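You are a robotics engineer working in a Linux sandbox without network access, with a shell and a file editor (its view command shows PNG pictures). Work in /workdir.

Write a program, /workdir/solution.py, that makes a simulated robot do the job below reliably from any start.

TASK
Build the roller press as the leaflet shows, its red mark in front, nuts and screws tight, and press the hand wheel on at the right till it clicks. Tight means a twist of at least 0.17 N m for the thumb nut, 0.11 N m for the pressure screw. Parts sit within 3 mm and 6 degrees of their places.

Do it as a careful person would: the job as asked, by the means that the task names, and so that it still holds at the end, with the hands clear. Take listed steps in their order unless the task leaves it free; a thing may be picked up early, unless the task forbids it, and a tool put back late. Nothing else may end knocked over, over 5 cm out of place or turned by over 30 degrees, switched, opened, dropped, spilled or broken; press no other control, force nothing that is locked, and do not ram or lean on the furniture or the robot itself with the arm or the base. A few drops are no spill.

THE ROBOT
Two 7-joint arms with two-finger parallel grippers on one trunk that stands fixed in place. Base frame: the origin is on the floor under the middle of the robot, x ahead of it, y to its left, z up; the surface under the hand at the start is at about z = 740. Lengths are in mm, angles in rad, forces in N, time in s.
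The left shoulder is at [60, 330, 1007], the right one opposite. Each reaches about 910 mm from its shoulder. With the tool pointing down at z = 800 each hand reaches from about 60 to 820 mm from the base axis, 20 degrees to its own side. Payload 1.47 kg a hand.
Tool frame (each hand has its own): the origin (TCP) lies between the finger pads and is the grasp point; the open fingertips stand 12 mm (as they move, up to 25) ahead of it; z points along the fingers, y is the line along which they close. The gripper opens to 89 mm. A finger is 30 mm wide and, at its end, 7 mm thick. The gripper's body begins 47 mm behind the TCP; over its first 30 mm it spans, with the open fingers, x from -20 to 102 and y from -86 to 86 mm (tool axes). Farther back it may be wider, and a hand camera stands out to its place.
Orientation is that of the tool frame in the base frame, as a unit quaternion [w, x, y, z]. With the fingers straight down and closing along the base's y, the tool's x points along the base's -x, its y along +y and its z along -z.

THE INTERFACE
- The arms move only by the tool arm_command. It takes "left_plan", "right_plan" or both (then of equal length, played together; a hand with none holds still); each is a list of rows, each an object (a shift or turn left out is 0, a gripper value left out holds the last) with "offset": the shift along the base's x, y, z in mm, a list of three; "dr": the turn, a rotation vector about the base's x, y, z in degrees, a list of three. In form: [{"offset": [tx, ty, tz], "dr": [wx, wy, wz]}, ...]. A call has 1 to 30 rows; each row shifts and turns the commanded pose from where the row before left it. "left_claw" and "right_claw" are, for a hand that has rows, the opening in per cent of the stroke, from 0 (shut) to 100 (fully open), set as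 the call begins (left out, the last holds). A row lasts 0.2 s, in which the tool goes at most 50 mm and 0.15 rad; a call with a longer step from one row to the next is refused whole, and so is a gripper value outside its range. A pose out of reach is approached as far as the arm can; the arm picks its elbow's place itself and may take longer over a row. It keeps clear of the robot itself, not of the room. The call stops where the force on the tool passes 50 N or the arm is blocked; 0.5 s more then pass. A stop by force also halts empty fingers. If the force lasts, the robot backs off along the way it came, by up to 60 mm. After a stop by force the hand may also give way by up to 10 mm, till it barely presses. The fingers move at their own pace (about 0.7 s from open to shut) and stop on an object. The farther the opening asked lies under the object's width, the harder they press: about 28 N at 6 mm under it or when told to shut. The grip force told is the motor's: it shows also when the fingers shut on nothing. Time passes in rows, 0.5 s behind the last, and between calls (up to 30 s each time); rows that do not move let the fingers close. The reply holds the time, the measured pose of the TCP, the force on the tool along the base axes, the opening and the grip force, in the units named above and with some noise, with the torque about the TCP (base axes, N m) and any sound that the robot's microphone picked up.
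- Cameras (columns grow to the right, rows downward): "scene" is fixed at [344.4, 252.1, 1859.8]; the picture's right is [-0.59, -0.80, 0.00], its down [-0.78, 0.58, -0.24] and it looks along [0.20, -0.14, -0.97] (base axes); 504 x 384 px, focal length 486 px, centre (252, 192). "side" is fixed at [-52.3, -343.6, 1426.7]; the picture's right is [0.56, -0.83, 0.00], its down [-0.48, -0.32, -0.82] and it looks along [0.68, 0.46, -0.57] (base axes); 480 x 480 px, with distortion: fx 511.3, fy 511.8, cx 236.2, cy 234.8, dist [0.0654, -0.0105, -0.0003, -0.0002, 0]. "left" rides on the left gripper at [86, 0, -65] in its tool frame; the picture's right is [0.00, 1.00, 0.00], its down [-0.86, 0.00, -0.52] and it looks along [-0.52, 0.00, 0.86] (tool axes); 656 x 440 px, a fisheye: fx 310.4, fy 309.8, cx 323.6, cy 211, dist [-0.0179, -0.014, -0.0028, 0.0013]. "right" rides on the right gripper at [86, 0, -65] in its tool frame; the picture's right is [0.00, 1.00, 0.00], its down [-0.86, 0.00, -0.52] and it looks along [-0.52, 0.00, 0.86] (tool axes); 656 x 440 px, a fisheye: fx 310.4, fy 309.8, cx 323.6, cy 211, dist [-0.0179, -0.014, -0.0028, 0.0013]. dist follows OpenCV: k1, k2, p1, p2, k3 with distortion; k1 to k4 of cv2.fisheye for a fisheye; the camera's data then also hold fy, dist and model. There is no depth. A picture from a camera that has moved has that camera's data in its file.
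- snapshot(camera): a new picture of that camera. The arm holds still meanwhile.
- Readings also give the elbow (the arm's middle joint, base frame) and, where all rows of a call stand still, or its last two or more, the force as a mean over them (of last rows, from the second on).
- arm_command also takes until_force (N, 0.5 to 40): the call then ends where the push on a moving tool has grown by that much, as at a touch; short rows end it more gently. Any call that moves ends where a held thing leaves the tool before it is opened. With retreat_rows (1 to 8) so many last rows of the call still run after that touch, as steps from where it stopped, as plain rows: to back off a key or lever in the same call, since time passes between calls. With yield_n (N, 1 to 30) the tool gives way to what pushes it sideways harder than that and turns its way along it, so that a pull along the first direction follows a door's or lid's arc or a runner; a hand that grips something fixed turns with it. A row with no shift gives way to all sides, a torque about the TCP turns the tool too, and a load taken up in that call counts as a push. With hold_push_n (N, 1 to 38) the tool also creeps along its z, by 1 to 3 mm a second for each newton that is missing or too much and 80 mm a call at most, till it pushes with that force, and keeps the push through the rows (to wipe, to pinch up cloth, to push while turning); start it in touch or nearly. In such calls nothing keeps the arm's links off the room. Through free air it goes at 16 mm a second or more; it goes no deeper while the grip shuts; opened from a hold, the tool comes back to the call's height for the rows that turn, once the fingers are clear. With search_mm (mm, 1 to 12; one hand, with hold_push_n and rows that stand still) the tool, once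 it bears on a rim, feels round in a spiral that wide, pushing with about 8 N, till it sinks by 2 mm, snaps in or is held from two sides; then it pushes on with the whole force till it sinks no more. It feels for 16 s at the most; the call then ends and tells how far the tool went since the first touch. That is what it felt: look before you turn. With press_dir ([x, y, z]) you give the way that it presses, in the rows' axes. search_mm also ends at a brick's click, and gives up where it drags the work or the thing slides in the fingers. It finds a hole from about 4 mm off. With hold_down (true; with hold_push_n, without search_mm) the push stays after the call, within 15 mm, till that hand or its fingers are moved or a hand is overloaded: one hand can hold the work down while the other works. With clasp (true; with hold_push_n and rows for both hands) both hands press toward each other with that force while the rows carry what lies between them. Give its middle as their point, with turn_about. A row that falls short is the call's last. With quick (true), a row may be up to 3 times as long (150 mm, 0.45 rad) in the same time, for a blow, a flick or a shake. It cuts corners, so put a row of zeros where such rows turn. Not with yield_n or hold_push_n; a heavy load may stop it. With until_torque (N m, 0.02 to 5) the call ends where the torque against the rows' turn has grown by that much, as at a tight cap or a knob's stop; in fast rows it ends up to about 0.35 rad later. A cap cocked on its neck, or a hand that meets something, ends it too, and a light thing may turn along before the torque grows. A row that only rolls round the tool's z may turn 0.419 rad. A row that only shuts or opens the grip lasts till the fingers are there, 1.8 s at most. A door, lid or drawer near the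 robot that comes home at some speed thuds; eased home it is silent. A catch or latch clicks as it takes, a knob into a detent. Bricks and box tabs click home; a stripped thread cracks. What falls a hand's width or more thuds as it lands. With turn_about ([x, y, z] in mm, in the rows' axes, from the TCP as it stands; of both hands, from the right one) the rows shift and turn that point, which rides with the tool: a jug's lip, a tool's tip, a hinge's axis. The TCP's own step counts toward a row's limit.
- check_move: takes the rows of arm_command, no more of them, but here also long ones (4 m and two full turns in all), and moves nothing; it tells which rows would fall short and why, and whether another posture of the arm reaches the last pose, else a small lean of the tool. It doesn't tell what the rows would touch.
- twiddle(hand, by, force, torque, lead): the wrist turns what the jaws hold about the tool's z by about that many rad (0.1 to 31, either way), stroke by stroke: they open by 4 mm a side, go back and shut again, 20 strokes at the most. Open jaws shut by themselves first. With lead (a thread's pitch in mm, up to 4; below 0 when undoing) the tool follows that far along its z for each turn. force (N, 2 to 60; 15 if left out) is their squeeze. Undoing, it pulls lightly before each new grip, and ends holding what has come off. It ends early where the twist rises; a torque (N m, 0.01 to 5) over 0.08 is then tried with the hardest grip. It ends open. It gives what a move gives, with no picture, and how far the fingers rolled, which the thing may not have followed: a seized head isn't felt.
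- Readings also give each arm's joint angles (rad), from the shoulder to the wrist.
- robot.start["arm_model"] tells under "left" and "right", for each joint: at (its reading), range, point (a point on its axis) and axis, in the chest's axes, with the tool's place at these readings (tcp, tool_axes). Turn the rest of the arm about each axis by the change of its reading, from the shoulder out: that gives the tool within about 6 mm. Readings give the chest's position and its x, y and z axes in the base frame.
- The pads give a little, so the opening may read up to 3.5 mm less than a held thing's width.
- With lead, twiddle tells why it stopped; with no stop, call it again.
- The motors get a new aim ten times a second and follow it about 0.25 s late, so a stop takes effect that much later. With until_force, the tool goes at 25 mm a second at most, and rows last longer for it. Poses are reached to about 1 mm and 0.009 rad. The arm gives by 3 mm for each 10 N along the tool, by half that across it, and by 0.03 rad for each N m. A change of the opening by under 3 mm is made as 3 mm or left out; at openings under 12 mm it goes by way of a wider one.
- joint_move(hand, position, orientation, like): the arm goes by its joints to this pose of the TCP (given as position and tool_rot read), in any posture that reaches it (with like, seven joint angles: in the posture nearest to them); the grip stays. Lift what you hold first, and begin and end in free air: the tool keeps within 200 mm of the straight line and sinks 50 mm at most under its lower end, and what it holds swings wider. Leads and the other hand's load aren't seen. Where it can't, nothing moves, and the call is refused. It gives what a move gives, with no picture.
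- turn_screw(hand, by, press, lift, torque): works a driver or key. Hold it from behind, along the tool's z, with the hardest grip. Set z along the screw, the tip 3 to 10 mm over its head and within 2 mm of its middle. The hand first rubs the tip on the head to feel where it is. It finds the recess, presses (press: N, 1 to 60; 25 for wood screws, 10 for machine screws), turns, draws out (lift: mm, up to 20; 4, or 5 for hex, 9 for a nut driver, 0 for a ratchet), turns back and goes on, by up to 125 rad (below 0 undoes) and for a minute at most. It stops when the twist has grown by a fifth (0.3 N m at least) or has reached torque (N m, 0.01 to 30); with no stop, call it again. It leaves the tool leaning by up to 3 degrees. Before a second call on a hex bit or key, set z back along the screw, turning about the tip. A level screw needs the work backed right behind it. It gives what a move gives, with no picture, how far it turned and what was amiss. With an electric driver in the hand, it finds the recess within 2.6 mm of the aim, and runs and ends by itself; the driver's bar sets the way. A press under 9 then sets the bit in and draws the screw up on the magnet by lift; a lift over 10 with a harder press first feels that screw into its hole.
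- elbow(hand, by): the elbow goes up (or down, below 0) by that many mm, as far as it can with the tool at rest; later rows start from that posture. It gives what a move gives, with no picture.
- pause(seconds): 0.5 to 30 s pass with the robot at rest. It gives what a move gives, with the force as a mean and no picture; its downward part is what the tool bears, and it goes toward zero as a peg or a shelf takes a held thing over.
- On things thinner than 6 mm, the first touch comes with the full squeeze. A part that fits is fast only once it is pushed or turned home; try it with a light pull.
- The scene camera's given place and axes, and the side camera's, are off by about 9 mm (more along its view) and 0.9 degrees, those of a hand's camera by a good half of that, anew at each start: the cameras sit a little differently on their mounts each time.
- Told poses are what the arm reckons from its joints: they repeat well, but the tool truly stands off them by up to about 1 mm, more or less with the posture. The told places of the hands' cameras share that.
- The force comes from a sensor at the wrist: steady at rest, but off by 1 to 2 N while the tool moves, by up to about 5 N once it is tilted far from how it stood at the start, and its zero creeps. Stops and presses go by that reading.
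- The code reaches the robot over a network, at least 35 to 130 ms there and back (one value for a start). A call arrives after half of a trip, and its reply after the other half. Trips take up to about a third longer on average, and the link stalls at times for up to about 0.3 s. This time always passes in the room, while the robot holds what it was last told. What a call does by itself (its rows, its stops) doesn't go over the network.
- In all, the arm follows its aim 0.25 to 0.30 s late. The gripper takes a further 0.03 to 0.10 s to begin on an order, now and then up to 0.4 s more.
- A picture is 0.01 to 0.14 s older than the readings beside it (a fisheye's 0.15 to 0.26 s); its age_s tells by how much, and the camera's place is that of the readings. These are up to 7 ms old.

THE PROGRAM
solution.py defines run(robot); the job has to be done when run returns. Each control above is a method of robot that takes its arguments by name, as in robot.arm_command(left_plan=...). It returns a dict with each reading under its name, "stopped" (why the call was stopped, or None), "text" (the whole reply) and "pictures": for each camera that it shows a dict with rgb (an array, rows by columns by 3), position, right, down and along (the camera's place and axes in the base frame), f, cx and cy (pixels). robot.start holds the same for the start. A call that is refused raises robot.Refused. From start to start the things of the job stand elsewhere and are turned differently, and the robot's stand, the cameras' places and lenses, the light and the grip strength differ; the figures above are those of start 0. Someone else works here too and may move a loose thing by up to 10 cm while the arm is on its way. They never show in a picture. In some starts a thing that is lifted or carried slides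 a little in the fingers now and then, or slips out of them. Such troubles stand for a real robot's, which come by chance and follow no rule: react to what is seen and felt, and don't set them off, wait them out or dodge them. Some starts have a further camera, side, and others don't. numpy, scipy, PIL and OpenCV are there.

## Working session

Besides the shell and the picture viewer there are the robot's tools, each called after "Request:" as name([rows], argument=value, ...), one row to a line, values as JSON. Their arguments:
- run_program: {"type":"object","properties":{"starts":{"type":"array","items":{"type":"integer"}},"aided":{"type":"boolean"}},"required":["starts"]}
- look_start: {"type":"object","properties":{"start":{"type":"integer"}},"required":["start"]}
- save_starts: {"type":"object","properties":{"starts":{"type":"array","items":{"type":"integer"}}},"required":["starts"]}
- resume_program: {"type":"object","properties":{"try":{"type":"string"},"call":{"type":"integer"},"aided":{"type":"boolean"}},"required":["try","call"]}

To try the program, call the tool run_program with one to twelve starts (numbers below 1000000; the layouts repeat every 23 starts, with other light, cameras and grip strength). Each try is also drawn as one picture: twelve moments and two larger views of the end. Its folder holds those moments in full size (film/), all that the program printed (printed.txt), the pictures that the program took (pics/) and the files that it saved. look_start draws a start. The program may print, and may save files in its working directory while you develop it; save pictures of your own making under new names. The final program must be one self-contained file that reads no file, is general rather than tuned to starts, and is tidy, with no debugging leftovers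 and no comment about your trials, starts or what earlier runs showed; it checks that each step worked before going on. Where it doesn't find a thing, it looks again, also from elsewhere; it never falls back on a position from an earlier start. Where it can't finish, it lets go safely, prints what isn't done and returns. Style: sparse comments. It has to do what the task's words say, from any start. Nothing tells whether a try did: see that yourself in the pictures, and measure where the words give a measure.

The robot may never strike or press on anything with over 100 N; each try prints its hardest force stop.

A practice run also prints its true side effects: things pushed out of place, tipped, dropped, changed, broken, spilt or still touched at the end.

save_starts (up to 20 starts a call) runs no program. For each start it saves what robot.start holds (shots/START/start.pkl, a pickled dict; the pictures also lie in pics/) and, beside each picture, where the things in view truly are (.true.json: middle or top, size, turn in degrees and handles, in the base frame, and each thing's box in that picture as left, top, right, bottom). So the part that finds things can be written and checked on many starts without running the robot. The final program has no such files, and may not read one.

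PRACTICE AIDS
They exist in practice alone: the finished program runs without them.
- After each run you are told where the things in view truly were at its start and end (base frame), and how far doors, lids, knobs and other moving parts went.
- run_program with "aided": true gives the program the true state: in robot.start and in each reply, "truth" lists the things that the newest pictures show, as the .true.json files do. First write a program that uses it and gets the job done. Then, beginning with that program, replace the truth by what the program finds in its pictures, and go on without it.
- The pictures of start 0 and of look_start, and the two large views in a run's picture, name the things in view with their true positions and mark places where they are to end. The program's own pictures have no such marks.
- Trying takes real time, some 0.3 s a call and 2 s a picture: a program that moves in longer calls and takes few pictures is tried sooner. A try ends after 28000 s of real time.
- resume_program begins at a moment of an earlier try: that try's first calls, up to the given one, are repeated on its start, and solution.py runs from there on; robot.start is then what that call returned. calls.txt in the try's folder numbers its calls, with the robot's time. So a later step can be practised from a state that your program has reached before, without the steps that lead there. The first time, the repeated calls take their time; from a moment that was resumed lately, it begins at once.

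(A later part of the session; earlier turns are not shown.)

```bash
cd /workdir/dev; wc -l *.py; ls ../runs; cat p1_geometry.py p2_parts.py
```

```text
    7 build.py
   11 d_fine.py
   23 d_proxy.py
   43 d_run.py
   18 d_survey.py
   44 dv.py
   16 g1.py
   41 geo.py
   11 k1.py
   22 leaf.py
   33 lib0.py
   17 m1.py
   34 m2.py
   71 meas.py
  193 p1_geometry.py
  103 p2_parts.py
  265 p3_vision.py
   55 p4_kin.py
  125 p5_arm.py
  160 p6_find.py
  167 p7_plan.py
  168 p8_job.py
   18 r1.py
    6 s1.py
   51 shapes.py
    8 t1.py
   20 t2.py
   25 t3.py
    6 t4.py
   14 t5.py
   20 t6.py
   29 tr.py
 1824 total
002_start1
004_start0
005_start0
006_start15
007_start15
008_start15
009_start12
009_start13
009_start9
010_start0
010_start19
010_start5
010_start6
010_start8
011_start12
012_start18
"""Builds the roller press: finds each part by fitting its model to the hand cameras' pictures, then sets it in by feel."""
import dataclasses
import functools
import itertools

import cv2
import numpy as np
from scipy import ndimage
from scipy.spatial.transform import Rotation

# ---------------------------------------------------------------- frames

X, Y, Z = np.eye(3)


def unit(v):
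    v = np.asarray(v, float)
    return v / (np.sqrt((v * v).sum(-1, keepdims=True)) + 1e-12)


def shift(x=0.0, y=0.0, z=0.0):
    T = np.eye(4)
    T[:3, 3] = x, y, z
    return T


def turn(axis, degrees):
    T = np.eye(4)
    T[:3, :3] = Rotation.from_rotvec(unit(axis) * np.radians(degrees)).as_matrix()
    return T


def pose(position, R):
    T = np.eye(4)
    T[:3, :3], T[:3, 3] = R[:3, :3], position
    return T


def inv(T):
    return np.linalg.inv(T)


def apply(T, P):
    return np.asarray(P, float) @ T[:3, :3].T + T[:3, 3]


def moved(T, by):
    return shift(*by) @ T


def rotvec(A, B):
    """The turn from B to A about the base axes, in rad."""
    return Rotation.from_matrix(A[:3, :3] @ B[:3, :3].T).as_rotvec()


def stepped(T, step):
    return pose(T[:3, 3] + step[:3], Rotation.from_rotvec(step[3:]).as_matrix() @ T[:3, :3])


def angle(a, b):
    return float(np.degrees(np.arccos(np.clip(unit(a) @ unit(b), -1, 1))))


def yaw_of(T):
    return float(np.degrees(np.arctan2(T[1, 0], T[0, 0])))


def wrap(degrees, period=360):
    return (degrees + period / 2) % period - period / 2


def dist(a, b):
    return float(np.linalg.norm(np.asarray(a) - np.asarray(b)))


def flat(x, y, z, yaw):
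    return shift(x, y, z) @ turn(Z, yaw)


# ---------------------------------------------------------------- shapes

def line_points(a, b, step):
    n = max(1, int(round(dist(a, b) / step)))
    return a + np.outer((np.arange(n) + 0.5) / n, b - a), np.tile(unit(b - a), (n, 1))


def ring_points(centre, axis, radius, step):
    a = np.linspace(0, 2 * np.pi, max(12, int(2 * np.pi * radius / step)), endpoint=False)
    e1, e2 = np.eye(3)[(axis + 1) % 3], np.eye(3)[(axis + 2) % 3]
    return (np.asarray(centre, float) + radius * (np.outer(np.cos(a), e1) + np.outer(np.sin(a), e2)),
            np.outer(-np.sin(a), e1) + np.outer(np.cos(a), e2))


class Prism:
    """A convex outline, given in the two other axes in their order, drawn out along one axis."""

    def __init__(self, outline, axis, lo, hi):
        others = [i for i in range(3) if i != axis]
        self.ends = np.zeros((2, len(outline), 3))
        self.ends[:, :, others] = outline
        self.ends[0, :, axis], self.ends[1, :, axis] = min(lo, hi), max(lo, hi)
        A, e = self.ends[0], np.eye(3)[axis]
        n = unit(np.cross(np.roll(A, -1, 0) - A, e))
        n *= np.sign(np.sum(n * (A - A.mean(0)), 1))[:, None]
        self.n = np.vstack([n, e, -e])
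        self.d = np.r_[np.sum(n * A, 1), max(lo, hi), -min(lo, hi)]

    def edges(self, step):
        A, B = self.ends
        pairs = [*zip(A, np.roll(A, -1, 0)), *zip(B, np.roll(B, -1, 0)), *zip(A, B)]
        return [line_points(a, b, step) for a, b in pairs]


def box(x, y, z):
    return Prism([(x[0], y[0]), (x[1], y[0]), (x[1], y[1]), (x[0], y[1])], 2, *z)


class Cylinder(Prism):
    def __init__(self, radius, axis, lo, hi, at=(0, 0)):
        a = np.arange(16) * np.pi / 8
        super().__init__(np.c_[np.cos(a), np.sin(a)] * radius + at, axis, lo, hi)
        self.radius, self.axis, self.centres = radius, axis, self.ends.mean(1)

    def edges(self, step):
        return [ring_points(c, self.axis, self.radius, step) for c in self.centres]

    def limbs(self, eye, step):
        P, tangent = line_points(*self.centres, step)
        w = eye - P[0]
        w[self.axis] = 0
        c = self.radius / max(np.linalg.norm(w), 1e-6)
        if c > 0.5:
            return []
        side = np.cross(tangent[0], unit(w)) * np.sqrt(1 - c * c)
        return [(P + self.radius * (c * unit(w) + s * side), tangent) for s in (-1, 1)]


class Shape:
    """A union of convex solids with its edges; marks are further edges drawn on its faces."""

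    def __init__(self, solids, marks=(), step=2.0):
        self.solids, self.step = solids, step
        self.n, self.d = np.vstack([s.n for s in solids]), np.concatenate([s.d for s in solids])
        self.first = np.cumsum([0] + [len(s.d) for s in solids[:-1]])
        corners = np.vstack([s.ends.reshape(-1, 3) for s in solids])
        self.lo, self.hi = corners.min(0), corners.max(0)
        self.centre, self.radius = (self.lo + self.hi) / 2, dist(self.lo, self.hi) / 2
        self.corners, self.core = corners, np.vstack([(s.ends.reshape(-1, 3) + s.ends.mean((0, 1))) / 2 for s in solids])
        skins = [np.vstack([*s.ends, *[e[0] for e in Prism.edges(s, 8) if len(e[0]) > 1]]) for s in solids]
        self.skin, self.cuts = np.vstack(skins), np.cumsum([len(s) for s in skins[:-1]], dtype=int)
        P, tangent = map(np.vstack, zip(*[e for s in solids for e in s.edges(step)]))
        e1 = unit(np.cross(tangent, [0.53, 0.31, 0.79]))
        e2 = np.cross(tangent, e1)
        filled = np.mean([self.depth(P + 0.6 * (np.cos(a) * e1 + np.sin(a) * e2)) < 0
                          for a in np.arange(48) * np.pi / 24 + 0.01], 0)
        keep = (abs(filled - 0.5) > 0.04) & (filled < 0.9)
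        self.points = np.vstack([P[keep], *[m[0] for m in marks]])
        self.tangents = np.vstack([tangent[keep], *[m[1] for m in marks]])

    def depth(self, P):
        """About the distance of points from the surface, below 0 inside."""
        return np.maximum.reduceat(P @ self.n.T - self.d, self.first, 1).min(1)

    def entry(self, eye, rays):
        """Where along eye + t * ray the shape is first met; inf if it is not."""
        den = rays @ self.n.T
        den[abs(den) < 1e-9] = 1e-9
        t = (self.d - self.n @ eye) / den
        enter = np.maximum.reduceat(np.where(den < 0, t, -np.inf), self.first, 1)
        leave = np.minimum.reduceat(np.where(den > 0, t, np.inf), self.first, 1)
        return np.where((enter < leave) & (leave > 0), enter, np.inf).min(1)

    def hides(self, eye, P):
        rays, ahead = P - eye, self.centre - eye
        length = np.sqrt(np.einsum("ij,ij->i", rays, rays))
        hidden = ahead @ ahead - (rays @ ahead / length) ** 2 < self.radius ** 2
        if hidden.any():
            hidden[hidden] = self.entry(eye, rays[hidden] / length[hidden, None]) < length[hidden] - 0.8
        return hidden

    def outline(self, eye):
        """Edge points and their directions as seen from eye."""
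        limbs = [e for s in self.solids if isinstance(s, Cylinder) for e in s.limbs(eye, self.step)]
        P, tangent = map(np.vstack, zip((self.points, self.tangents), *limbs))
        seen = ~self.hides(eye, P)
        return P[seen], tangent[seen]


def rectangle(x, y, z, step=2.0):
    c = np.array([(x[0], y[0], z), (x[1], y[0], z), (x[1], y[1], z), (x[0], y[1], z)], float)
    return [line_points(a, b, step) for a, b in zip(c, np.roll(c, -1, 0))]




# ---------------------------------------------------------------- the parts (mm; in the press x is back, y left, z up)

TABLE, BOARD = 740.0, 746.0
SAME, HALF_TURN = np.eye(4), turn(Z, 180)
STUDS = [(29 * a, 63.2 * b) for b in (1, -1) for a in (1, -1)]


def mirrored(outlines, half):
    return [Prism(np.array(o) * [side, 1], 1, -half, half) for o in outlines for side in (-1, 1)]


def holes(places, z, radius):
    return [ring_points((x, 0, z), 2, radius, 1) for x in places]


class Kind:
    """A sort of part. colours: rows of middles and spreads of View.tint; rests: the ways it can lie, with their heights
    over the board; twins: the turns that leave it the same, as does any turn about round_axis;
    pinches: the point, closing direction and width of each way to take it."""

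    def __init__(self, name, count, shape, colours, rests, twins, pinches, round_axis=None):
        self.name, self.count, self.shape, self.colours = name, count, shape, np.array(colours)
        self.twins, self.pinches, self.round_axis, self.sure = twins, pinches, round_axis, 0.5
        self.rests = [shift(z=lift - apply(R, shape.corners)[:, 2].min()) @ R for R, lift in rests]

    def period(self, rest):
        """After how many degrees of yaw the resting part looks the same."""
        P = apply(rest, self.shape.corners)
        middle = shift(*apply(rest, self.shape.centre))
        same = [a for a in (22.5, 180) if self.shape.depth(apply(inv(rest) @ middle @ turn(Z, a) @ inv(middle), P)).max() < 0.3]
        return {22.5: 1, 180: 180}[same[0]] if same else 360


class Part:
    def __init__(self, kind, T):
        self.kind, self.shape, self.pose = kind, kind.shape, T
        self.seat, self.quality, self.level = None, 0.0, True

    @property
    def centre(self):
        return apply(self.pose, self.shape.centre)


def over(z):
    """The half turn about x that swaps the heights 0 and z."""
    return shift(z=z) @ turn(X, 180)


GREY, WHITE = [-0.13, 0.28, -0.05, 0.06, 0.1, 0.5], [-0.13, 0.25, 0.22, 0.055, 0.09, 0.22]
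SLATE, BLACK = [-0.13, 0.31, -0.85, 0.06, 0.09, 0.35], [-0.08, 0.28, -1.3, 0.09, 0.16, 0.55]
GREEN, RED = [-0.4, 0.02, -1, 0.17, 0.14, 0.6], [0.65, 0.17, -0.9, 0.22, 0.18, 0.6]
BRASS, BROWN = [0.1, -0.75, -0.45, 0.16, 0.33, 0.65], [0.27, -0.03, -0.65, 0.1, 0.13, 0.4]
CREAM = [-0.11, 0.19, 0.15, 0.05, 0.07, 0.25]
ON_SIDE = turn(X, 90)

BASE = Kind("base", 1, Shape([box((-95, 95), (-85, 85), (0, 14))] + [Cylinder(2.9, 2, 14, 126, at) for at in STUDS],
                             rectangle((-91, -78.8), (-25, 25), 14), 3),
            [SLATE], [(SAME, 0)], [SAME], [])
CHEEK = Kind("cheek", 2, Shape([box((-84, 84), (-9, 9), (0, 10))] + mirrored([
    [(14, 0), (42, 0), (42, 92), (16, 92), (14, 88)], [(14, 0), (84, 0), (84, 32), (14, 32)],
    [(14, 0), (66.4, 0), (66.4, 38), (64.5, 42), (14, 42)], [(84, 0), (73.6, 0), (73.6, 38), (75.5, 42), (84, 42)]], 9),
    holes((-29, 29), 92, 3.3) + holes((-29, 29), 0, 3.3)),
    [GREEN], [(SAME, 0), (ON_SIDE, 0)], [SAME, HALF_TURN], [((0, 0, 80), X, 84)])
BEARING = Kind("bearing", 4, Shape([box((-13.6, 13.6), (-13.5, 13.5), (0, 12))] + mirrored([
    [(5.35, 0), (13.6, 0), (13.6, 24), (8.4, 24), (5.35, 20)]], 13.5) + [
    box((13.6 * a, 18 * a), (9.55 * b, 13.5 * b), (0, 24)) for a in (-1, 1) for b in (-1, 1)], step=1.3),
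    [BRASS], [(SAME, 0), (over(24), 0), (ON_SIDE, 0), (turn(Y, 90), 0)], [SAME, HALF_TURN], [((0, 0, 12), Y, 27)])
RUNNER = Kind("runner", 2, Shape([Cylinder(8, 1, -52.6, 52.6), Cylinder(3, 1, -72, 72)]),
              [WHITE], [(SAME, 0)], [SAME, HALF_TURN], [((0, 0, 0), X, 16)], 1)
ROLLER = Kind("bed roller", 1, Shape([Cylinder(16, 1, -47, 47), Cylinder(5, 1, -77, 77)]),
              [GREY], [(SAME, 0)], [SAME, HALF_TURN], [((0, 0, 0), X, 32)], 1)
DRIVE = Kind("drive roller", 1, Shape([Cylinder(16, 1, -47, 47), Cylinder(5, 1, -104, 77), Cylinder(9, 1, -85, -82)]),
             [BLACK], [(SAME, 0)], [SAME], [((0, 0, 0), X, 32)], 1)
BED = Kind("sliding bed", 1, Shape([box((-92, 92), (-52.5, 52.5), (0, 6)), box((-66, 66), (-45, 45), (0, 6.6))] + [
    box((80 * a, 92 * a), (-25, 25), (0, 22)) for a in (-1, 1)], step=3),
    [BROWN, CREAM], [(SAME, 6), (SAME, 0)], [SAME, HALF_TURN], [((86, 0, 15), X, 12)])
BRIDGE = Kind("bridge", 2, Shape([box((-42, 42), (-9, 9), (0, 10))], holes((-29, 0, 29), 10, 3.3) + holes((-29, 0, 29), 0, 3.3)),
              [RED], [(SAME, 6), (SAME, 0), (ON_SIDE, 0)], [SAME, HALF_TURN, over(10), over(10) @ HALF_TURN], [((0, 0, 5), Y, 18)])
NUT = Kind("thumb nut", 4, Shape([Cylinder(10.8, 2, 0, 14)], holes([0], 14, 3) + holes([0], 0, 3), 1.3),
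           [GREY], [(SAME, 0), (ON_SIDE, 0)], [SAME, over(14)], [((0, 0, 7), Y, 21.6)], 2)
SCREW = Kind("pressure screw", 2, Shape([Cylinder(13.6, 2, 40, 53), Cylinder(2.9, 2, 0, 40)], step=1.5),
             [BLACK], [(SAME, 0), (turn(X, 75), 0), (over(53), 0)], [SAME], [((0, 0, 46.5), Y, 27)], 2)
WHEEL = Kind("hand wheel", 1, Shape([Cylinder(38, 1, -7, 7), Cylinder(11, 1, -11, 11)], [
    ring_points((0, side * y, 0), 1, r, 1.5) for side in (-1, 1) for y, r in ((7, 27), (11, 5.1))]),
    [GREEN], [(SAME, 0), (ON_SIDE, 0)], [SAME, HALF_TURN], [((0, 0, 0), X, 76)], 1)
SOCKET = Kind("screw stand", 2, Shape([Cylinder(9, 2, 0, 10)], holes([0], 10, 3.2), 1.3), [[0, 0, 0, 1, 1, 1]], [(SAME, 0)], [SAME], [], 2)
KINDS = [BASE, CHEEK, BED, DRIVE, ROLLER, RUNNER, BRIDGE, WHEEL, BEARING, SCREW, NUT]

# The leaflet's steps: what goes where in the press, how far from there it enters its guides, and how far it may fall.
SIDES = (63.2, -63.2)
STEPS = [*[(CHEEK, shift(0, y, 14), 112, 0) for y in SIDES[::-1]],
         *[(BEARING, shift(0, y, 24), 82, 6) for y in SIDES],
         *[(RUNNER, shift(x, 0, 49), 10, 0) for x in (70, -70)],
         (ROLLER, shift(0, 0, 41), 12, 0),
         (BED, shift(0, 0, 57), 49, 0),
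         (DRIVE, shift(0, 0, 79.6), 31, 0),
         *[(BEARING, shift(0, y, 72.6) @ over(24), 33.4, 14) for y in SIDES],
         *[(BRIDGE, shift(0, y, 106), 20, 0) for y in SIDES],
         *[(NUT, shift(x, y, 116), 10, 0) for x, y in STUDS],
         *[(SCREW, shift(0, y, 96.6), 19.4, 0) for y in SIDES],
         (WHEEL, shift(0, -96, 79.6), 19, 0)]
```

```bash
cd /workdir/dev; cat p4_kin.py p5_arm.py
```

```text
# ---------------------------------------------------------------- the arms

DOWN = np.diag([-1.0, 1.0, -1.0, 1.0])


def skew(a):
    return np.array([[0, -a[2], a[1]], [a[2], 0, -a[0]], [-a[1], a[0], 0]])


class Kinematics:
    """One arm's chain, to tell which tool poses it reaches with its elbow up."""

    def __init__(self, model, chest):
        self.at, self.limits = np.array(model["at"]), np.array(model["range"])
        self.points, self.axes = apply(chest, model["point"]), unit(model["axis"]) @ chest[:3, :3].T
        self.tool = chest @ pose(model["tcp"], Rotation.from_matrix(np.array(model["tool_axes"]).T).as_matrix())
        self.skews = [(skew(a), skew(a) @ skew(a)) for a in self.axes]
        self.shoulder = self.points[0]
        self.ahead = unit(self.forward(np.array([0, 0.3, 0, 1.8, 0, 1.2, 0]))[0][:2, 3] - self.shoulder[:2])

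    def forward(self, q):
        R, t = np.eye(3), np.zeros(3)
        points, axes = np.zeros((7, 3)), np.zeros((7, 3))
        for i, (a, (K, K2)) in enumerate(zip(q - self.at, self.skews)):
            points[i], axes[i] = R @ self.points[i] + t, R @ self.axes[i]
            R = R @ (np.eye(3) + np.sin(a) * K + (1 - np.cos(a)) * K2)
            t = points[i] - R @ self.points[i]
        T = pose(t, R) @ self.tool
        return T, np.r_[np.cross(axes, T[:3, 3] - points).T, 200 * axes.T], axes

    def solve(self, T):
        """Joint angles for a pose, or None. The last joint may come out beyond its range: see room()."""
        wrist = T[:3, 3] - 247 * T[:3, 2] - self.shoulder
        if np.linalg.norm(wrist) > 730:
            return None
        heading = np.arctan2(wrist[1], wrist[0]) - np.arctan2(self.ahead[1], self.ahead[0])
        q = np.array([heading * self.axes[0, 2], 0.3, 0, 1.8, 0, 1.2, 0])
        now, _, axes = self.forward(q)
        q[6] = rotvec(T, now) @ axes[6]
        for _ in range(25):
            now, J, _ = self.forward(q)
            miss = np.r_[T[:3, 3] - now[:3, 3], 200 * rotvec(T, now)]
            if np.linalg.norm(miss) < 0.5:
                q[6] = np.radians(wrap(np.degrees(q[6])))
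                return q if np.all((q[:6] > self.limits[:6, 0] + 0.1) & (q[:6] < self.limits[:6, 1] - 0.1)) else None
            J = np.delete(J, 2, 1)
            step = np.linalg.solve(J.T @ J + 20 * np.eye(6), J.T @ miss)
            q += np.insert(step * min(1, 0.5 / abs(step).max()), 2, 0)
        return None

    def room(self, q):
        """How far (rad) a posture is from the stretched elbow and from the ends of the last joint."""
        return -1.0 if q is None else min(q[3] - 0.62, self.limits[6, 1] - abs(q[6]))




def finger_reach(width):
    """How far the fingertips stand ahead of the TCP."""
    return float(np.interp(width, [0, 20, 30, 45, 60, 76, 89], [24.9, 24.9, 24.6, 23.3, 20.9, 16.7, 12]))


@functools.lru_cache(None)
def hand_shape(width, opened=None, grown=0):
    """The gripper in its tool frame, with the room that the fingers sweep up to a wider opening."""
    solids = [Prism([(-21, -47), (21, -47), (23, -80), (35, -160), (-35, -160), (-23, -80)], 1, -54, 54),
              Cylinder(42, 2, -300, -150), box((-60, -20), (-19, 19), (-124, -80)), box((30, 90), (-8, 8), (-130, -88))]
    if not grown:
        solids.append(box((76, 114), (-16, 16), (-102, -60)))
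    g = grown
    for w in {width, opened or width}:
        h, tip = w / 2, finger_reach(w)
        finger = [(h - g, tip + g), (h + 7 + g, tip + g), (h + 7 + g, tip - 12), (h - g, tip - 12)]
        root = [(h - g, tip - 10 + g), (h + 13 + g, tip - 10 + g), (h + 16 + g, tip - 42), (h - g, tip - 42)]
        link = [(h + 2 - g, tip - 38), (h + 18 + g, tip - 36), (60 + 0.6 * h + g, tip - 63), (52, -80), (12, -60)]
        for side in (-1, 1):
            solids += [Prism(np.array(o) * [side, 1], 0, -15.5 - g, 15.5 + g) for o in (finger, root, link)]
    return Shape(solids, step=8)


def swing_and_yaw(T):
    """An orientation as a lean (rotation vector) after a yaw (degrees) of the upright tool."""
    axis = np.cross(-Z, T[:3, 2])
    swing = unit(axis) * np.radians(angle(-Z, T[:3, 2]))
    return swing, yaw_of(Rotation.from_rotvec(-swing).as_matrix() @ (T @ DOWN)[:3, :3])


def between(A, B, step, yawing=None):
    """Poses on the straight way from A to B; yawing picks the way round."""
    (swing_a, yaw_a), (swing_b, yaw_b) = swing_and_yaw(A), swing_and_yaw(B)
    yaw = wrap(yaw_b - yaw_a) if yawing is None else yawing + wrap(yaw_b - yaw_a - yawing)
    turning = dist(swing_a, swing_b) + np.radians(abs(yaw))
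    n = int(max(dist(A[:3, 3], B[:3, 3]) / step, turning / np.clip(step / 200, 0.03, 0.13))) + 1
    return [stepped(pose(A[:3, 3] + s * (B - A)[:3, 3], turn(Z, yaw_a + s * yaw) @ DOWN),
                    np.r_[0, 0, 0, swing_a + s * (swing_b - swing_a)]) for s in np.arange(1, n + 1) / n]


class Trouble(Exception):
    """A step did not go as planned."""


class Arm:
    def __init__(self, robot, side):
        start = robot.start
        self.robot, self.side, self.mount = robot, side, MOUNT
        self.kinematics = Kinematics(start["arm_model"][side], pose(start["chest position"], np.array(start["chest axes"]).T))
        self.held = self.hold = self.wood = self.table = None
        self.bias = np.zeros(3)
        self.read(start)

    def read(self, reply, aim=None):
        """Takes in a reply. The joints move in small steps, so the tool may stand a little off its aim."""
        own = {key[len(self.side) + 1:]: value for key, value in reply.items() if key.startswith(self.side + "_")}
        self.pose = pose(own["position"] + self.bias, Rotation.from_quat(np.roll(own["tool_rot"], -1)).as_matrix())
        self.aim = self.pose if aim is None else stepped(self.pose, np.r_[
            np.clip((aim - self.pose)[:3, 3], -0.7, 0.7), np.clip(rotvec(aim, self.pose), -0.004, 0.004)])
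        self.width, self.joints = own["width"], np.array(own["joint angles"])
        self.force, self.moment = np.array(own.get("mean force", own["contact_force"])), np.array(own["moment"])
        self.stopped, self.text = reply.get("stopped"), reply.get("text", "")
        self.carry_along()

    def carry_along(self):
        if self.held:
            self.held.pose = self.pose @ self.hold

    def follow(self, poses, rest=0, opening=None, **options):
        """Moves through the poses, a row each, and stands for some rows. False if the arm was stopped or fell short."""
        rows = [{"offset": (B - A)[:3, 3].tolist(), "dr": np.degrees(rotvec(B, A)).tolist()}
                for A, B in zip([self.aim, *poses], poses)] + [{}] * rest
        goal = poses[-1] if poses else self.aim
        if opening is not None:
            options[self.side + "_claw"] = float(np.clip(opening / 0.887, 0, 100))
        for first in range(0, len(rows), 30):
            self.read(self.robot.arm_command(**{self.side + "_plan": rows[first:first + 30]}, **options), goal)
            if self.stopped:
                self.aim = self.pose
                return False
        return dist(goal[:3, 3], self.pose[:3, 3]) < 4 and np.linalg.norm(rotvec(goal, self.pose)) < 0.04

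    def move(self, T, step=30, **options):
        return self.follow(between(self.aim, T, step), **options)

    def shift(self, by, step=30, **options):
        return self.move(moved(self.aim, by), step, **options)

    def grip(self, opening):
        self.follow([], 1, opening)

    def press(self, way, force, rows=2, **options):
        self.follow([], rows, hold_push_n=force, press_dir=list(way), **options)
        self.aim = self.pose

    def twiddle(self, by, **options):
        self.read(self.robot.twiddle(hand=self.side, by=by, **options))

    def swing_to(self, T):
        q = self.kinematics.solve(T)
        self.read(self.robot.joint_move(hand=self.side, position=T[:3, 3].tolist(), like=None if q is None else q.tolist(),
                                        orientation=np.roll(Rotation.from_matrix(T[:3, :3]).as_quat(), 1).tolist()))

    def yawing_to(self, T):
        """About how far the tool has to yaw to T for its last joint to stay in range."""
        q = self.kinematics.solve(T)
        if q is None:
            return None
        change = q - self.joints
        return float(np.degrees(change[0] + change[2] - change[6]) * self.kinematics.axes[0, 2])

    def look(self):
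        picture = self.robot.snapshot(camera=self.side)["pictures"][self.side]
        view = View(picture, self, hand_shape(round(self.width), grown=1.5))
        change = (view.tool - self.pose)[:3, 3]
        self.bias, self.aim, self.pose = self.bias + change, moved(self.aim, change), view.tool
        self.carry_along()
        return view

    def viewing(self, point, distance, yaw, lean):
        """The tool pose from which the camera has the point in the clear part of its picture."""
        R = turn(Z, yaw) @ turn(Y, lean) @ DOWN
        return moved(R, point - apply(R @ self.mount, distance * unit([0, -0.15, 1])))
```

```bash
cd /workdir/dev; cat p7_plan.py p8_job.py s1.py
```

```text
# ---------------------------------------------------------------- choosing grasps

class Fixture:
    """Something that stays where it is and must not be touched."""

    def __init__(self, solid, T):
        self.shape, self.pose, self.centre = Shape([solid], step=100), T, apply(T, solid.ends.mean((0, 1)))


def surroundings(frame, half, views, parts):
    """The board, the table, the leaflet's room behind the board, and boxes round whatever lies beside it."""
    (a, b), low = half, TABLE - BOARD
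    solids = [box((-a, a), (-b, b), (-40, 0)), box((-a - 60, 600), (-900, 900), (-40, low)),
              Prism([(a + 45, low), (a + 400, low), (a + 400, 300), (a + 215, 300)], 1, -900, 900)]
    maps = np.array([from_above(v, np.where(v.covered(parts)[..., None], np.nan, v.tint - v.arm.table), TABLE) for v in views])
    bare = np.all(abs(maps) < [0.14, 0.25, 0.8], -1).any(0)
    beside = within(frame, (a - 5, b + 200)) & ~within(frame, half, 12)
    labels, count = ndimage.label(ndimage.binary_opening(beside & ~bare & np.isfinite(maps[..., 0]).any(0), iterations=3))
    for label in range(1, count + 1):
        x, y = ((GRID[labels == label] - frame[:2, 3]) @ frame[:2, :2]).T
        solids.append(box((x.min() - 6, x.max() + 6), (y.min() - 6, y.max() + 6), (low, 90)))
    return [Fixture(solid, frame) for solid in solids]


def clearance(shape, T, obstacles):
    """About the least distance of a shape from the obstacles, up to 30."""
    least, middle = 30.0, apply(T, shape.centre)
    for o in obstacles:
        if dist(middle, o.centre) < shape.radius + o.shape.radius + least:
            across = inv(o.pose) @ T
            for points, other in ((apply(across, shape.skin), o.shape), (apply(inv(across), o.shape.skin), shape)):
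                near = np.all((points > other.lo - least) & (points < other.hi + least), 1)
                if near.any():
                    least = min(least, other.depth(points[near]).min())
    return least


def likenesses(kind, T):
    """All poses in which a part looks as it does at T."""
    if kind.round_axis is None:
        return [T @ twin for twin in kind.twins]
    own, axis = np.eye(3)[kind.round_axis], T[:3, kind.round_axis]
    level = unit(np.cross(axis, Z)) if abs(axis[2]) < 0.9 else X
    spin = np.degrees(np.arctan2(np.cross(T[:3, 0], level) @ axis, T[:3, 0] @ level))
    return [T @ turn(own, spin + a) @ twin for twin in kind.twins for a in range(0, 360, 15 if abs(axis[2]) < 0.9 else 30)]


def nearest_likeness(kind, T, to):
    """The pose that looks like T and is least turned from the other."""
    best = min((T @ twin for twin in kind.twins),
               key=lambda L: np.linalg.norm(rotvec(L, to)) if kind.round_axis is None else
               angle(L[:3, kind.round_axis], to[:3, kind.round_axis]))
    if kind.round_axis is None:
        return best
    a, b = to[:3, kind.round_axis], best[:3, kind.round_axis]
    return pose(best[:3, 3], turn(np.cross(a, b), angle(a, b)) @ to)


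@functools.lru_cache(None)
def grips(kind):
    """For each direction of the tool on the part: the width, and its poses there with their costs, the best first."""
    families, tried = [], []
    pad = np.stack(np.meshgrid(np.arange(-14.0, 15, 2), 0.0, np.arange(-35.0, 0, 2)), -1).reshape(-1, 3)
    for middle, closing, width in kind.pinches:
        tip, hand, found = finger_reach(width), hand_shape(round(min(width + 8, 89))), []
        for y, degrees in itertools.product((closing, -closing), range(0, 360, 15)):
            z = apply(turn(closing, degrees), -Z)
            R, poses = np.array([np.cross(y, z), y, z]).T, []
            alike = [L @ pose(middle, R) for L in likenesses(kind, SAME)]
            if any(np.allclose(L, T, atol=0.01) for L in alike for T in tried):
                continue
            tried.append(pose(middle, R))
            for bite, slide in itertools.product((13, 10, 7, 4, 1, -2, -5), (0, -6, 6, -11, 11)):
                G = pose(middle + R @ [slide, 0, bite - tip], R)
                touching = [apply(G, pad + [0, side * (width / 2 - 0.8), tip]) for side in (-1, 1)]
                touching = min((P[kind.shape.depth(P) < 0] for P in touching), key=len)
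                if len(touching) >= 14 and clearance(hand, G, [Part(kind, SAME)]) > 1.5:
                    poses.append((len(touching), abs((touching.mean(0) - middle) @ R[:, 0]), abs(slide), G))
            found.append(poses)
        most = max(p[0] for poses in found for p in poses)
        families += [(width, sorted(((2 * (1 - n / most) + 0.08 * off + 0.02 * slide, G) for n, off, slide, G in poses),
                                    key=lambda p: p[0])) for poses in found if poses]
    return families


@dataclasses.dataclass
class Goal:
    """Where a part is to go: it comes in along way from entry mm off, and may be let fall for the last drop mm."""
    pose: np.ndarray
    entry: float = 0.0
    drop: float = 0.0
    way: np.ndarray = dataclasses.field(default_factory=lambda: -Z)
    lean: float = 50.0


@dataclasses.dataclass
class Plan:
    cost: float
    arm: Arm
    take: np.ndarray
    leave: np.ndarray
    width: float
    opening: float
    drop: float


def reach_cost(arm, T, by):
    room = min(arm.kinematics.room(arm.kinematics.solve(P)) for P in (T, moved(T, by)))
    return 4 * max(0.35 - room, 0) if room > 0.08 else np.inf


def plan_move(part, goal, arms, obstacles, limit=np.inf):
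    """The best way to take a part and bring it to its goal with one hand, or None."""
    kind, others = part.kind, [o for o in obstacles if o is not part]
    bottom = apply(part.pose, part.shape.corners)[:, 2].min()
    under = [Fixture(box((-60, 60), (-60, 60), (-30, 0)), shift(*part.centre[:2], bottom))] * (kind is BRIDGE)

    def taking(T, width):
        for extra in (14, 7):
            hand = hand_shape(round(width), round(min(width + extra, 89)))
            gap = clearance(hand, T, others + under)
            if gap > 0.7 and clearance(hand, moved(T, 25 * Z), others) > 0.7:
                return 0.3 * max(3 - gap, 0) + 0.5 * (extra < 10), min(width + extra, 89)
        return np.inf, 0

    def leaving(T, width):
        hand = hand_shape(round(width), round(min(width + 7, 89)))
        for drop in np.arange(0, goal.drop + 1, 2):
            gap = clearance(hand, moved(T, -drop * goal.way), others)
            if gap > 1 and all(clearance(hand, moved(T, -d * goal.way), others) > 1 for d in (drop + 20, drop + 45)):
                return 0.3 * max(3 - gap, 0) + 0.1 * drop, drop
        return np.inf, 0

    class End:
        """One end of the move for one direction of the tool on the part."""

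        def __init__(self, T, G, most, scale, by, judge):
            leans = [(angle((L @ G)[:3, 2], -Z), L) for L in likenesses(kind, T)]
            self.ways = sorted((((a / scale) ** 2, L) for a, L in leans if a < most), key=lambda w: w[0])
            self.least = self.ways[0][0] if self.ways else np.inf
            self.reach = functools.lru_cache(None)(lambda arm, i: reach_cost(arm, self.ways[i][1] @ G, by))
            self.judge = judge

        def best(self, arm, G, width, limit):
            found = np.inf, None, 0
            for i, (lean, L) in enumerate(self.ways):
                if lean < limit and lean + self.reach(arm, i) < limit:
                    cost, detail = self.judge(L @ G, width)
                    if lean + self.reach(arm, i) + cost < limit:
                        found = lean + self.reach(arm, i) + cost, L @ G, detail
                        limit = found[0] - 0.15
            return found

    options = [(End(part.pose, poses[0][1], 62, 30, 55 * Z, taking),
                End(goal.pose, poses[0][1], goal.lean, 24, -goal.way * (goal.entry + 12), leaving), width, poses)
               for width, poses in grips(kind)]
    best = None
    for start, end, width, poses in sorted(options, key=lambda o: o[0].least + o[1].least):
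        for (cost, G), arm in itertools.product(poses, arms):
            first, take, opening = start.best(arm, G, width, limit - cost - end.least)
            second, leave, drop = end.best(arm, G, width, limit - cost - first)
            if cost + first + second < limit:
                best = Plan(cost + first + second, arm, inv(part.pose) @ take, leave, width, opening, drop)
                limit = best.cost - 0.1
    return best


# ---------------------------------------------------------------- the work

SURVEY = {"left": [((630, 470), 330, 200, 20), ((630, 150), 330, 165, 22), ((600, 130), 290, 50, 5), ((600, 380), 290, 280, 5),
                   ((560, 480), 300, 110, 15)],
          "right": [((630, -250), 320, 170, 20), ((630, -40), 320, 200, 22), ((600, -130), 280, 310, 5), ((600, -200), 280, 80, 5)]}
PARKED = {"left": flat(400, 480, 1020, 200) @ DOWN, "right": flat(400, -480, 1020, 160) @ DOWN}


def backed(T, by):
    return T @ shift(z=-by)


class Bench:
    """The two arms, and what is known of the things before them."""

    def __init__(self, robot):
        self.arms = [Arm(robot, side) for side in ("left", "right")]
        self.parts, self.fixed, self.base, self.busy = [], [], None, None

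    def others(self, *parts):
        return [p for p in self.parts if p not in parts]

    def loose(self, kind):
        return [p for p in self.parts if p.kind is kind and p.seat is None]

    def press(self):
        return [self.base] + [p for p in self.parts if p.seat is not None and p is not self.base]

    def room(self, arm, T):
        obstacles = self.others(arm.held) + self.fixed
        gap = clearance(hand_shape(round(arm.width)), T, obstacles)
        return min(gap, clearance(arm.held.shape, T @ arm.hold, obstacles)) if arm.held else gap

    def travel(self, arm, T, opening=None, alone=True):
        """Brings the tool to T: up, across as low as is safe, and down."""
        if alone and self.busy not in (None, arm):
            self.travel(self.busy, PARKED[self.busy.side], alone=False)
        self.busy = arm
        step, yawing, kinematics = 30 if arm.held else 45, arm.yawing_to(T), arm.kinematics

        def raised(P, z):
            P = moved(P, Z * max(z - P[2, 3], 0))
            for _ in range(25):
                q = kinematics.solve(P)
                if q is not None and q[3] > 0.66:
                    break
                P = moved(P, 6 * unit((kinematics.shoulder - P[:3, 3]) * [1, 1, 0]))
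            return P

        for z in np.arange(min(arm.aim[2, 3], T[2, 3]), 1100, 15):
            A, B = raised(arm.aim, z), raised(T, z)
            across = between(A, B, step, yawing)
            if all(self.room(arm, P) > 18 for P in [A, *across]):
                break
        if not arm.follow(between(arm.aim, A, 30) + [A] + across + [B] + between(B, T, 25), 1, opening):
            if arm.stopped:
                raise Trouble(f"the {arm.side} arm was stopped on its way: {arm.stopped}")
            arm.swing_to(B)
            if not arm.move(T, rest=1):
                raise Trouble(f"the {arm.side} arm did not get where it was sent")

    def overview(self):
        views = []
        for arm in self.arms:
            for (x, y), *how in SURVEY[arm.side]:
                self.travel(arm, arm.viewing(np.array([x, y, BOARD]), *how), 89)
                views.append(arm.look())
        return views

    def survey(self):
        """Looks over the table, learns how the cameras sit, and finds all parts."""
        for arm in self.arms[::-1]:
            arm.swing_to(PARKED[arm.side] if arm.side == "right" else arm.viewing(np.r_[SURVEY["left"][0][0], BOARD], *SURVEY["left"][0][1:]))
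        views, large = self.overview(), []
        area = within(*find_board(views), -4)
        for kind in (BASE, CHEEK, DRIVE, ROLLER, RUNNER):
            large += hunt(kind, kind.count, views, large, area, alone=True)
        adjust(views, large, (None, 5, 3, 3, 2))
        self.board, self.half = find_board(views)
        for margin, kind in itertools.product((-4, 40), KINDS):
            self.parts += hunt(kind, kind.count - len(self.loose(kind)), views, self.parts, within(self.board, self.half, margin))
        adjust(views, self.parts, (4, 3, 2, 2))
        for part in self.parts:
            part.pose, part.level = levelled(part), True
            settle(part, views, self.parts)
        self.base = self.loose(BASE)[0]
        face_mark(self.base, views)
        self.fixed = surroundings(self.board, self.half, views, self.parts)

    def find_press(self, view, reaches=(6, 4, 3, 2, 2)):
        press = self.press()
        return fit([view], press, (3, 3, 0.4, 0.1, 0.1, 2), self.parts, reaches, expected=levelled(self.base))

    def find_held(self, arm, view):
        part = arm.held
        result = fit([view], [part], (0.4, 0.15, 0.2, 0.5, 0.7, 0.5), self.parts, (5, 3, 2, 2), axes=arm.pose)
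        arm.hold = inv(arm.pose) @ part.pose
        return result

    def take(self, part, plan):
        arm = plan.arm
        self.travel(arm, moved(backed(part.pose @ plan.take, 25), 15 * Z), plan.opening)
        view = arm.look()
        share, _ = fit([view], [part], (4, 4, 0.3, 0.1, 0.1, 5), self.parts)
        if share < 0.4:
            raise Trouble(f"the {part.kind.name} is not where it was")
        T = part.pose @ plan.take
        arm.move(backed(T, 25))
        if not arm.move(T, 5, until_force=8):
            raise Trouble(f"the fingers met something at the {part.kind.name}")
        arm.grip(max(plan.width - 8, 0))
        if not -4 < arm.width - plan.width < 2:
            raise Trouble(f"the fingers did not close on the {part.kind.name}")
        off = (inv(T) @ arm.pose)[:3, 3] * [1, 0, 1]
        arm.held, arm.hold = part, inv(plan.take @ shift(*off))
        arm.shift(25 * Z, 8)

    def line_up(self, arm, seat, back):
        """Brings the held part to its seat, shifted by back, by sight."""
        for _ in range(3):
            view = arm.look()
            self.find_held(arm, view)
            self.find_press(view)
            wanted = nearest_likeness(arm.held.kind, moved(self.base.pose @ seat, back), arm.held.pose)
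            miss = wanted[:3, 3] - arm.held.pose[:3, 3]
            close = np.linalg.norm(np.cross(miss, unit(back))) < 2.5 and np.linalg.norm(rotvec(wanted, arm.held.pose)) < 0.03
            arm.move(wanted @ inv(arm.hold), 10)
            if close:
                return

    def short_of(self, part, seat, way):
        return float((self.base.pose @ seat @ np.r_[part.shape.centre, 1])[:3] @ way - part.centre @ way)

    def insert(self, plan, seat, goal):
        arm, part, way = plan.arm, plan.arm.held, goal.way
        self.travel(arm, moved(plan.leave, -way * (goal.entry + 12)))
        self.line_up(arm, seat, -way * (goal.entry + 4))
        arm.shift(way * min(11, goal.entry + 4 - plan.drop), 2, until_force=4)
        if arm.stopped:
            arm.press(way, 8, search_mm=3)
        arm.shift(way * (self.short_of(part, seat, way) - plan.drop + 3 * (plan.drop == 0)), 5, until_force=8, yield_n=3)
        arm.aim = arm.pose
        if self.short_of(part, seat, way) > plan.drop + 2:
            raise Trouble(f"the {part.kind.name} did not go home")
        self.release(arm, plan.width + 7)
        part.seat, part.pose = seat, self.base.pose @ seat
        view = arm.look()
        self.find_press(view)

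    def release(self, arm, opening):
        arm.grip(opening)
        arm.held = None
        arm.move(backed(arm.aim, 28), 10, rest=1)

    def choose(self, kind, goal):
        best = None, None
        for part in self.loose(kind):
            plan = plan_move(part, goal, self.arms, self.parts + self.fixed, best[1].cost if best[1] else 14)
            best = (part, plan) if plan else best
        return best

    def step(self, kind, seat, entry, drop):
        goal = Goal(self.base.pose @ seat, entry, drop)
        part, plan = self.choose(kind, goal)
        self.take(part, plan)
        self.insert(plan, seat, goal)
def script(b, R):
    if not b.parts: b.survey()
    for i, step in enumerate(STEPS[:13]):
        if any(p.seat is not None and np.allclose(p.seat, step[1]) for p in b.parts): continue
        mark(b, '%d %s' % (i, step[0].name)); b.step(*step)
    mark(b, 'end')
```

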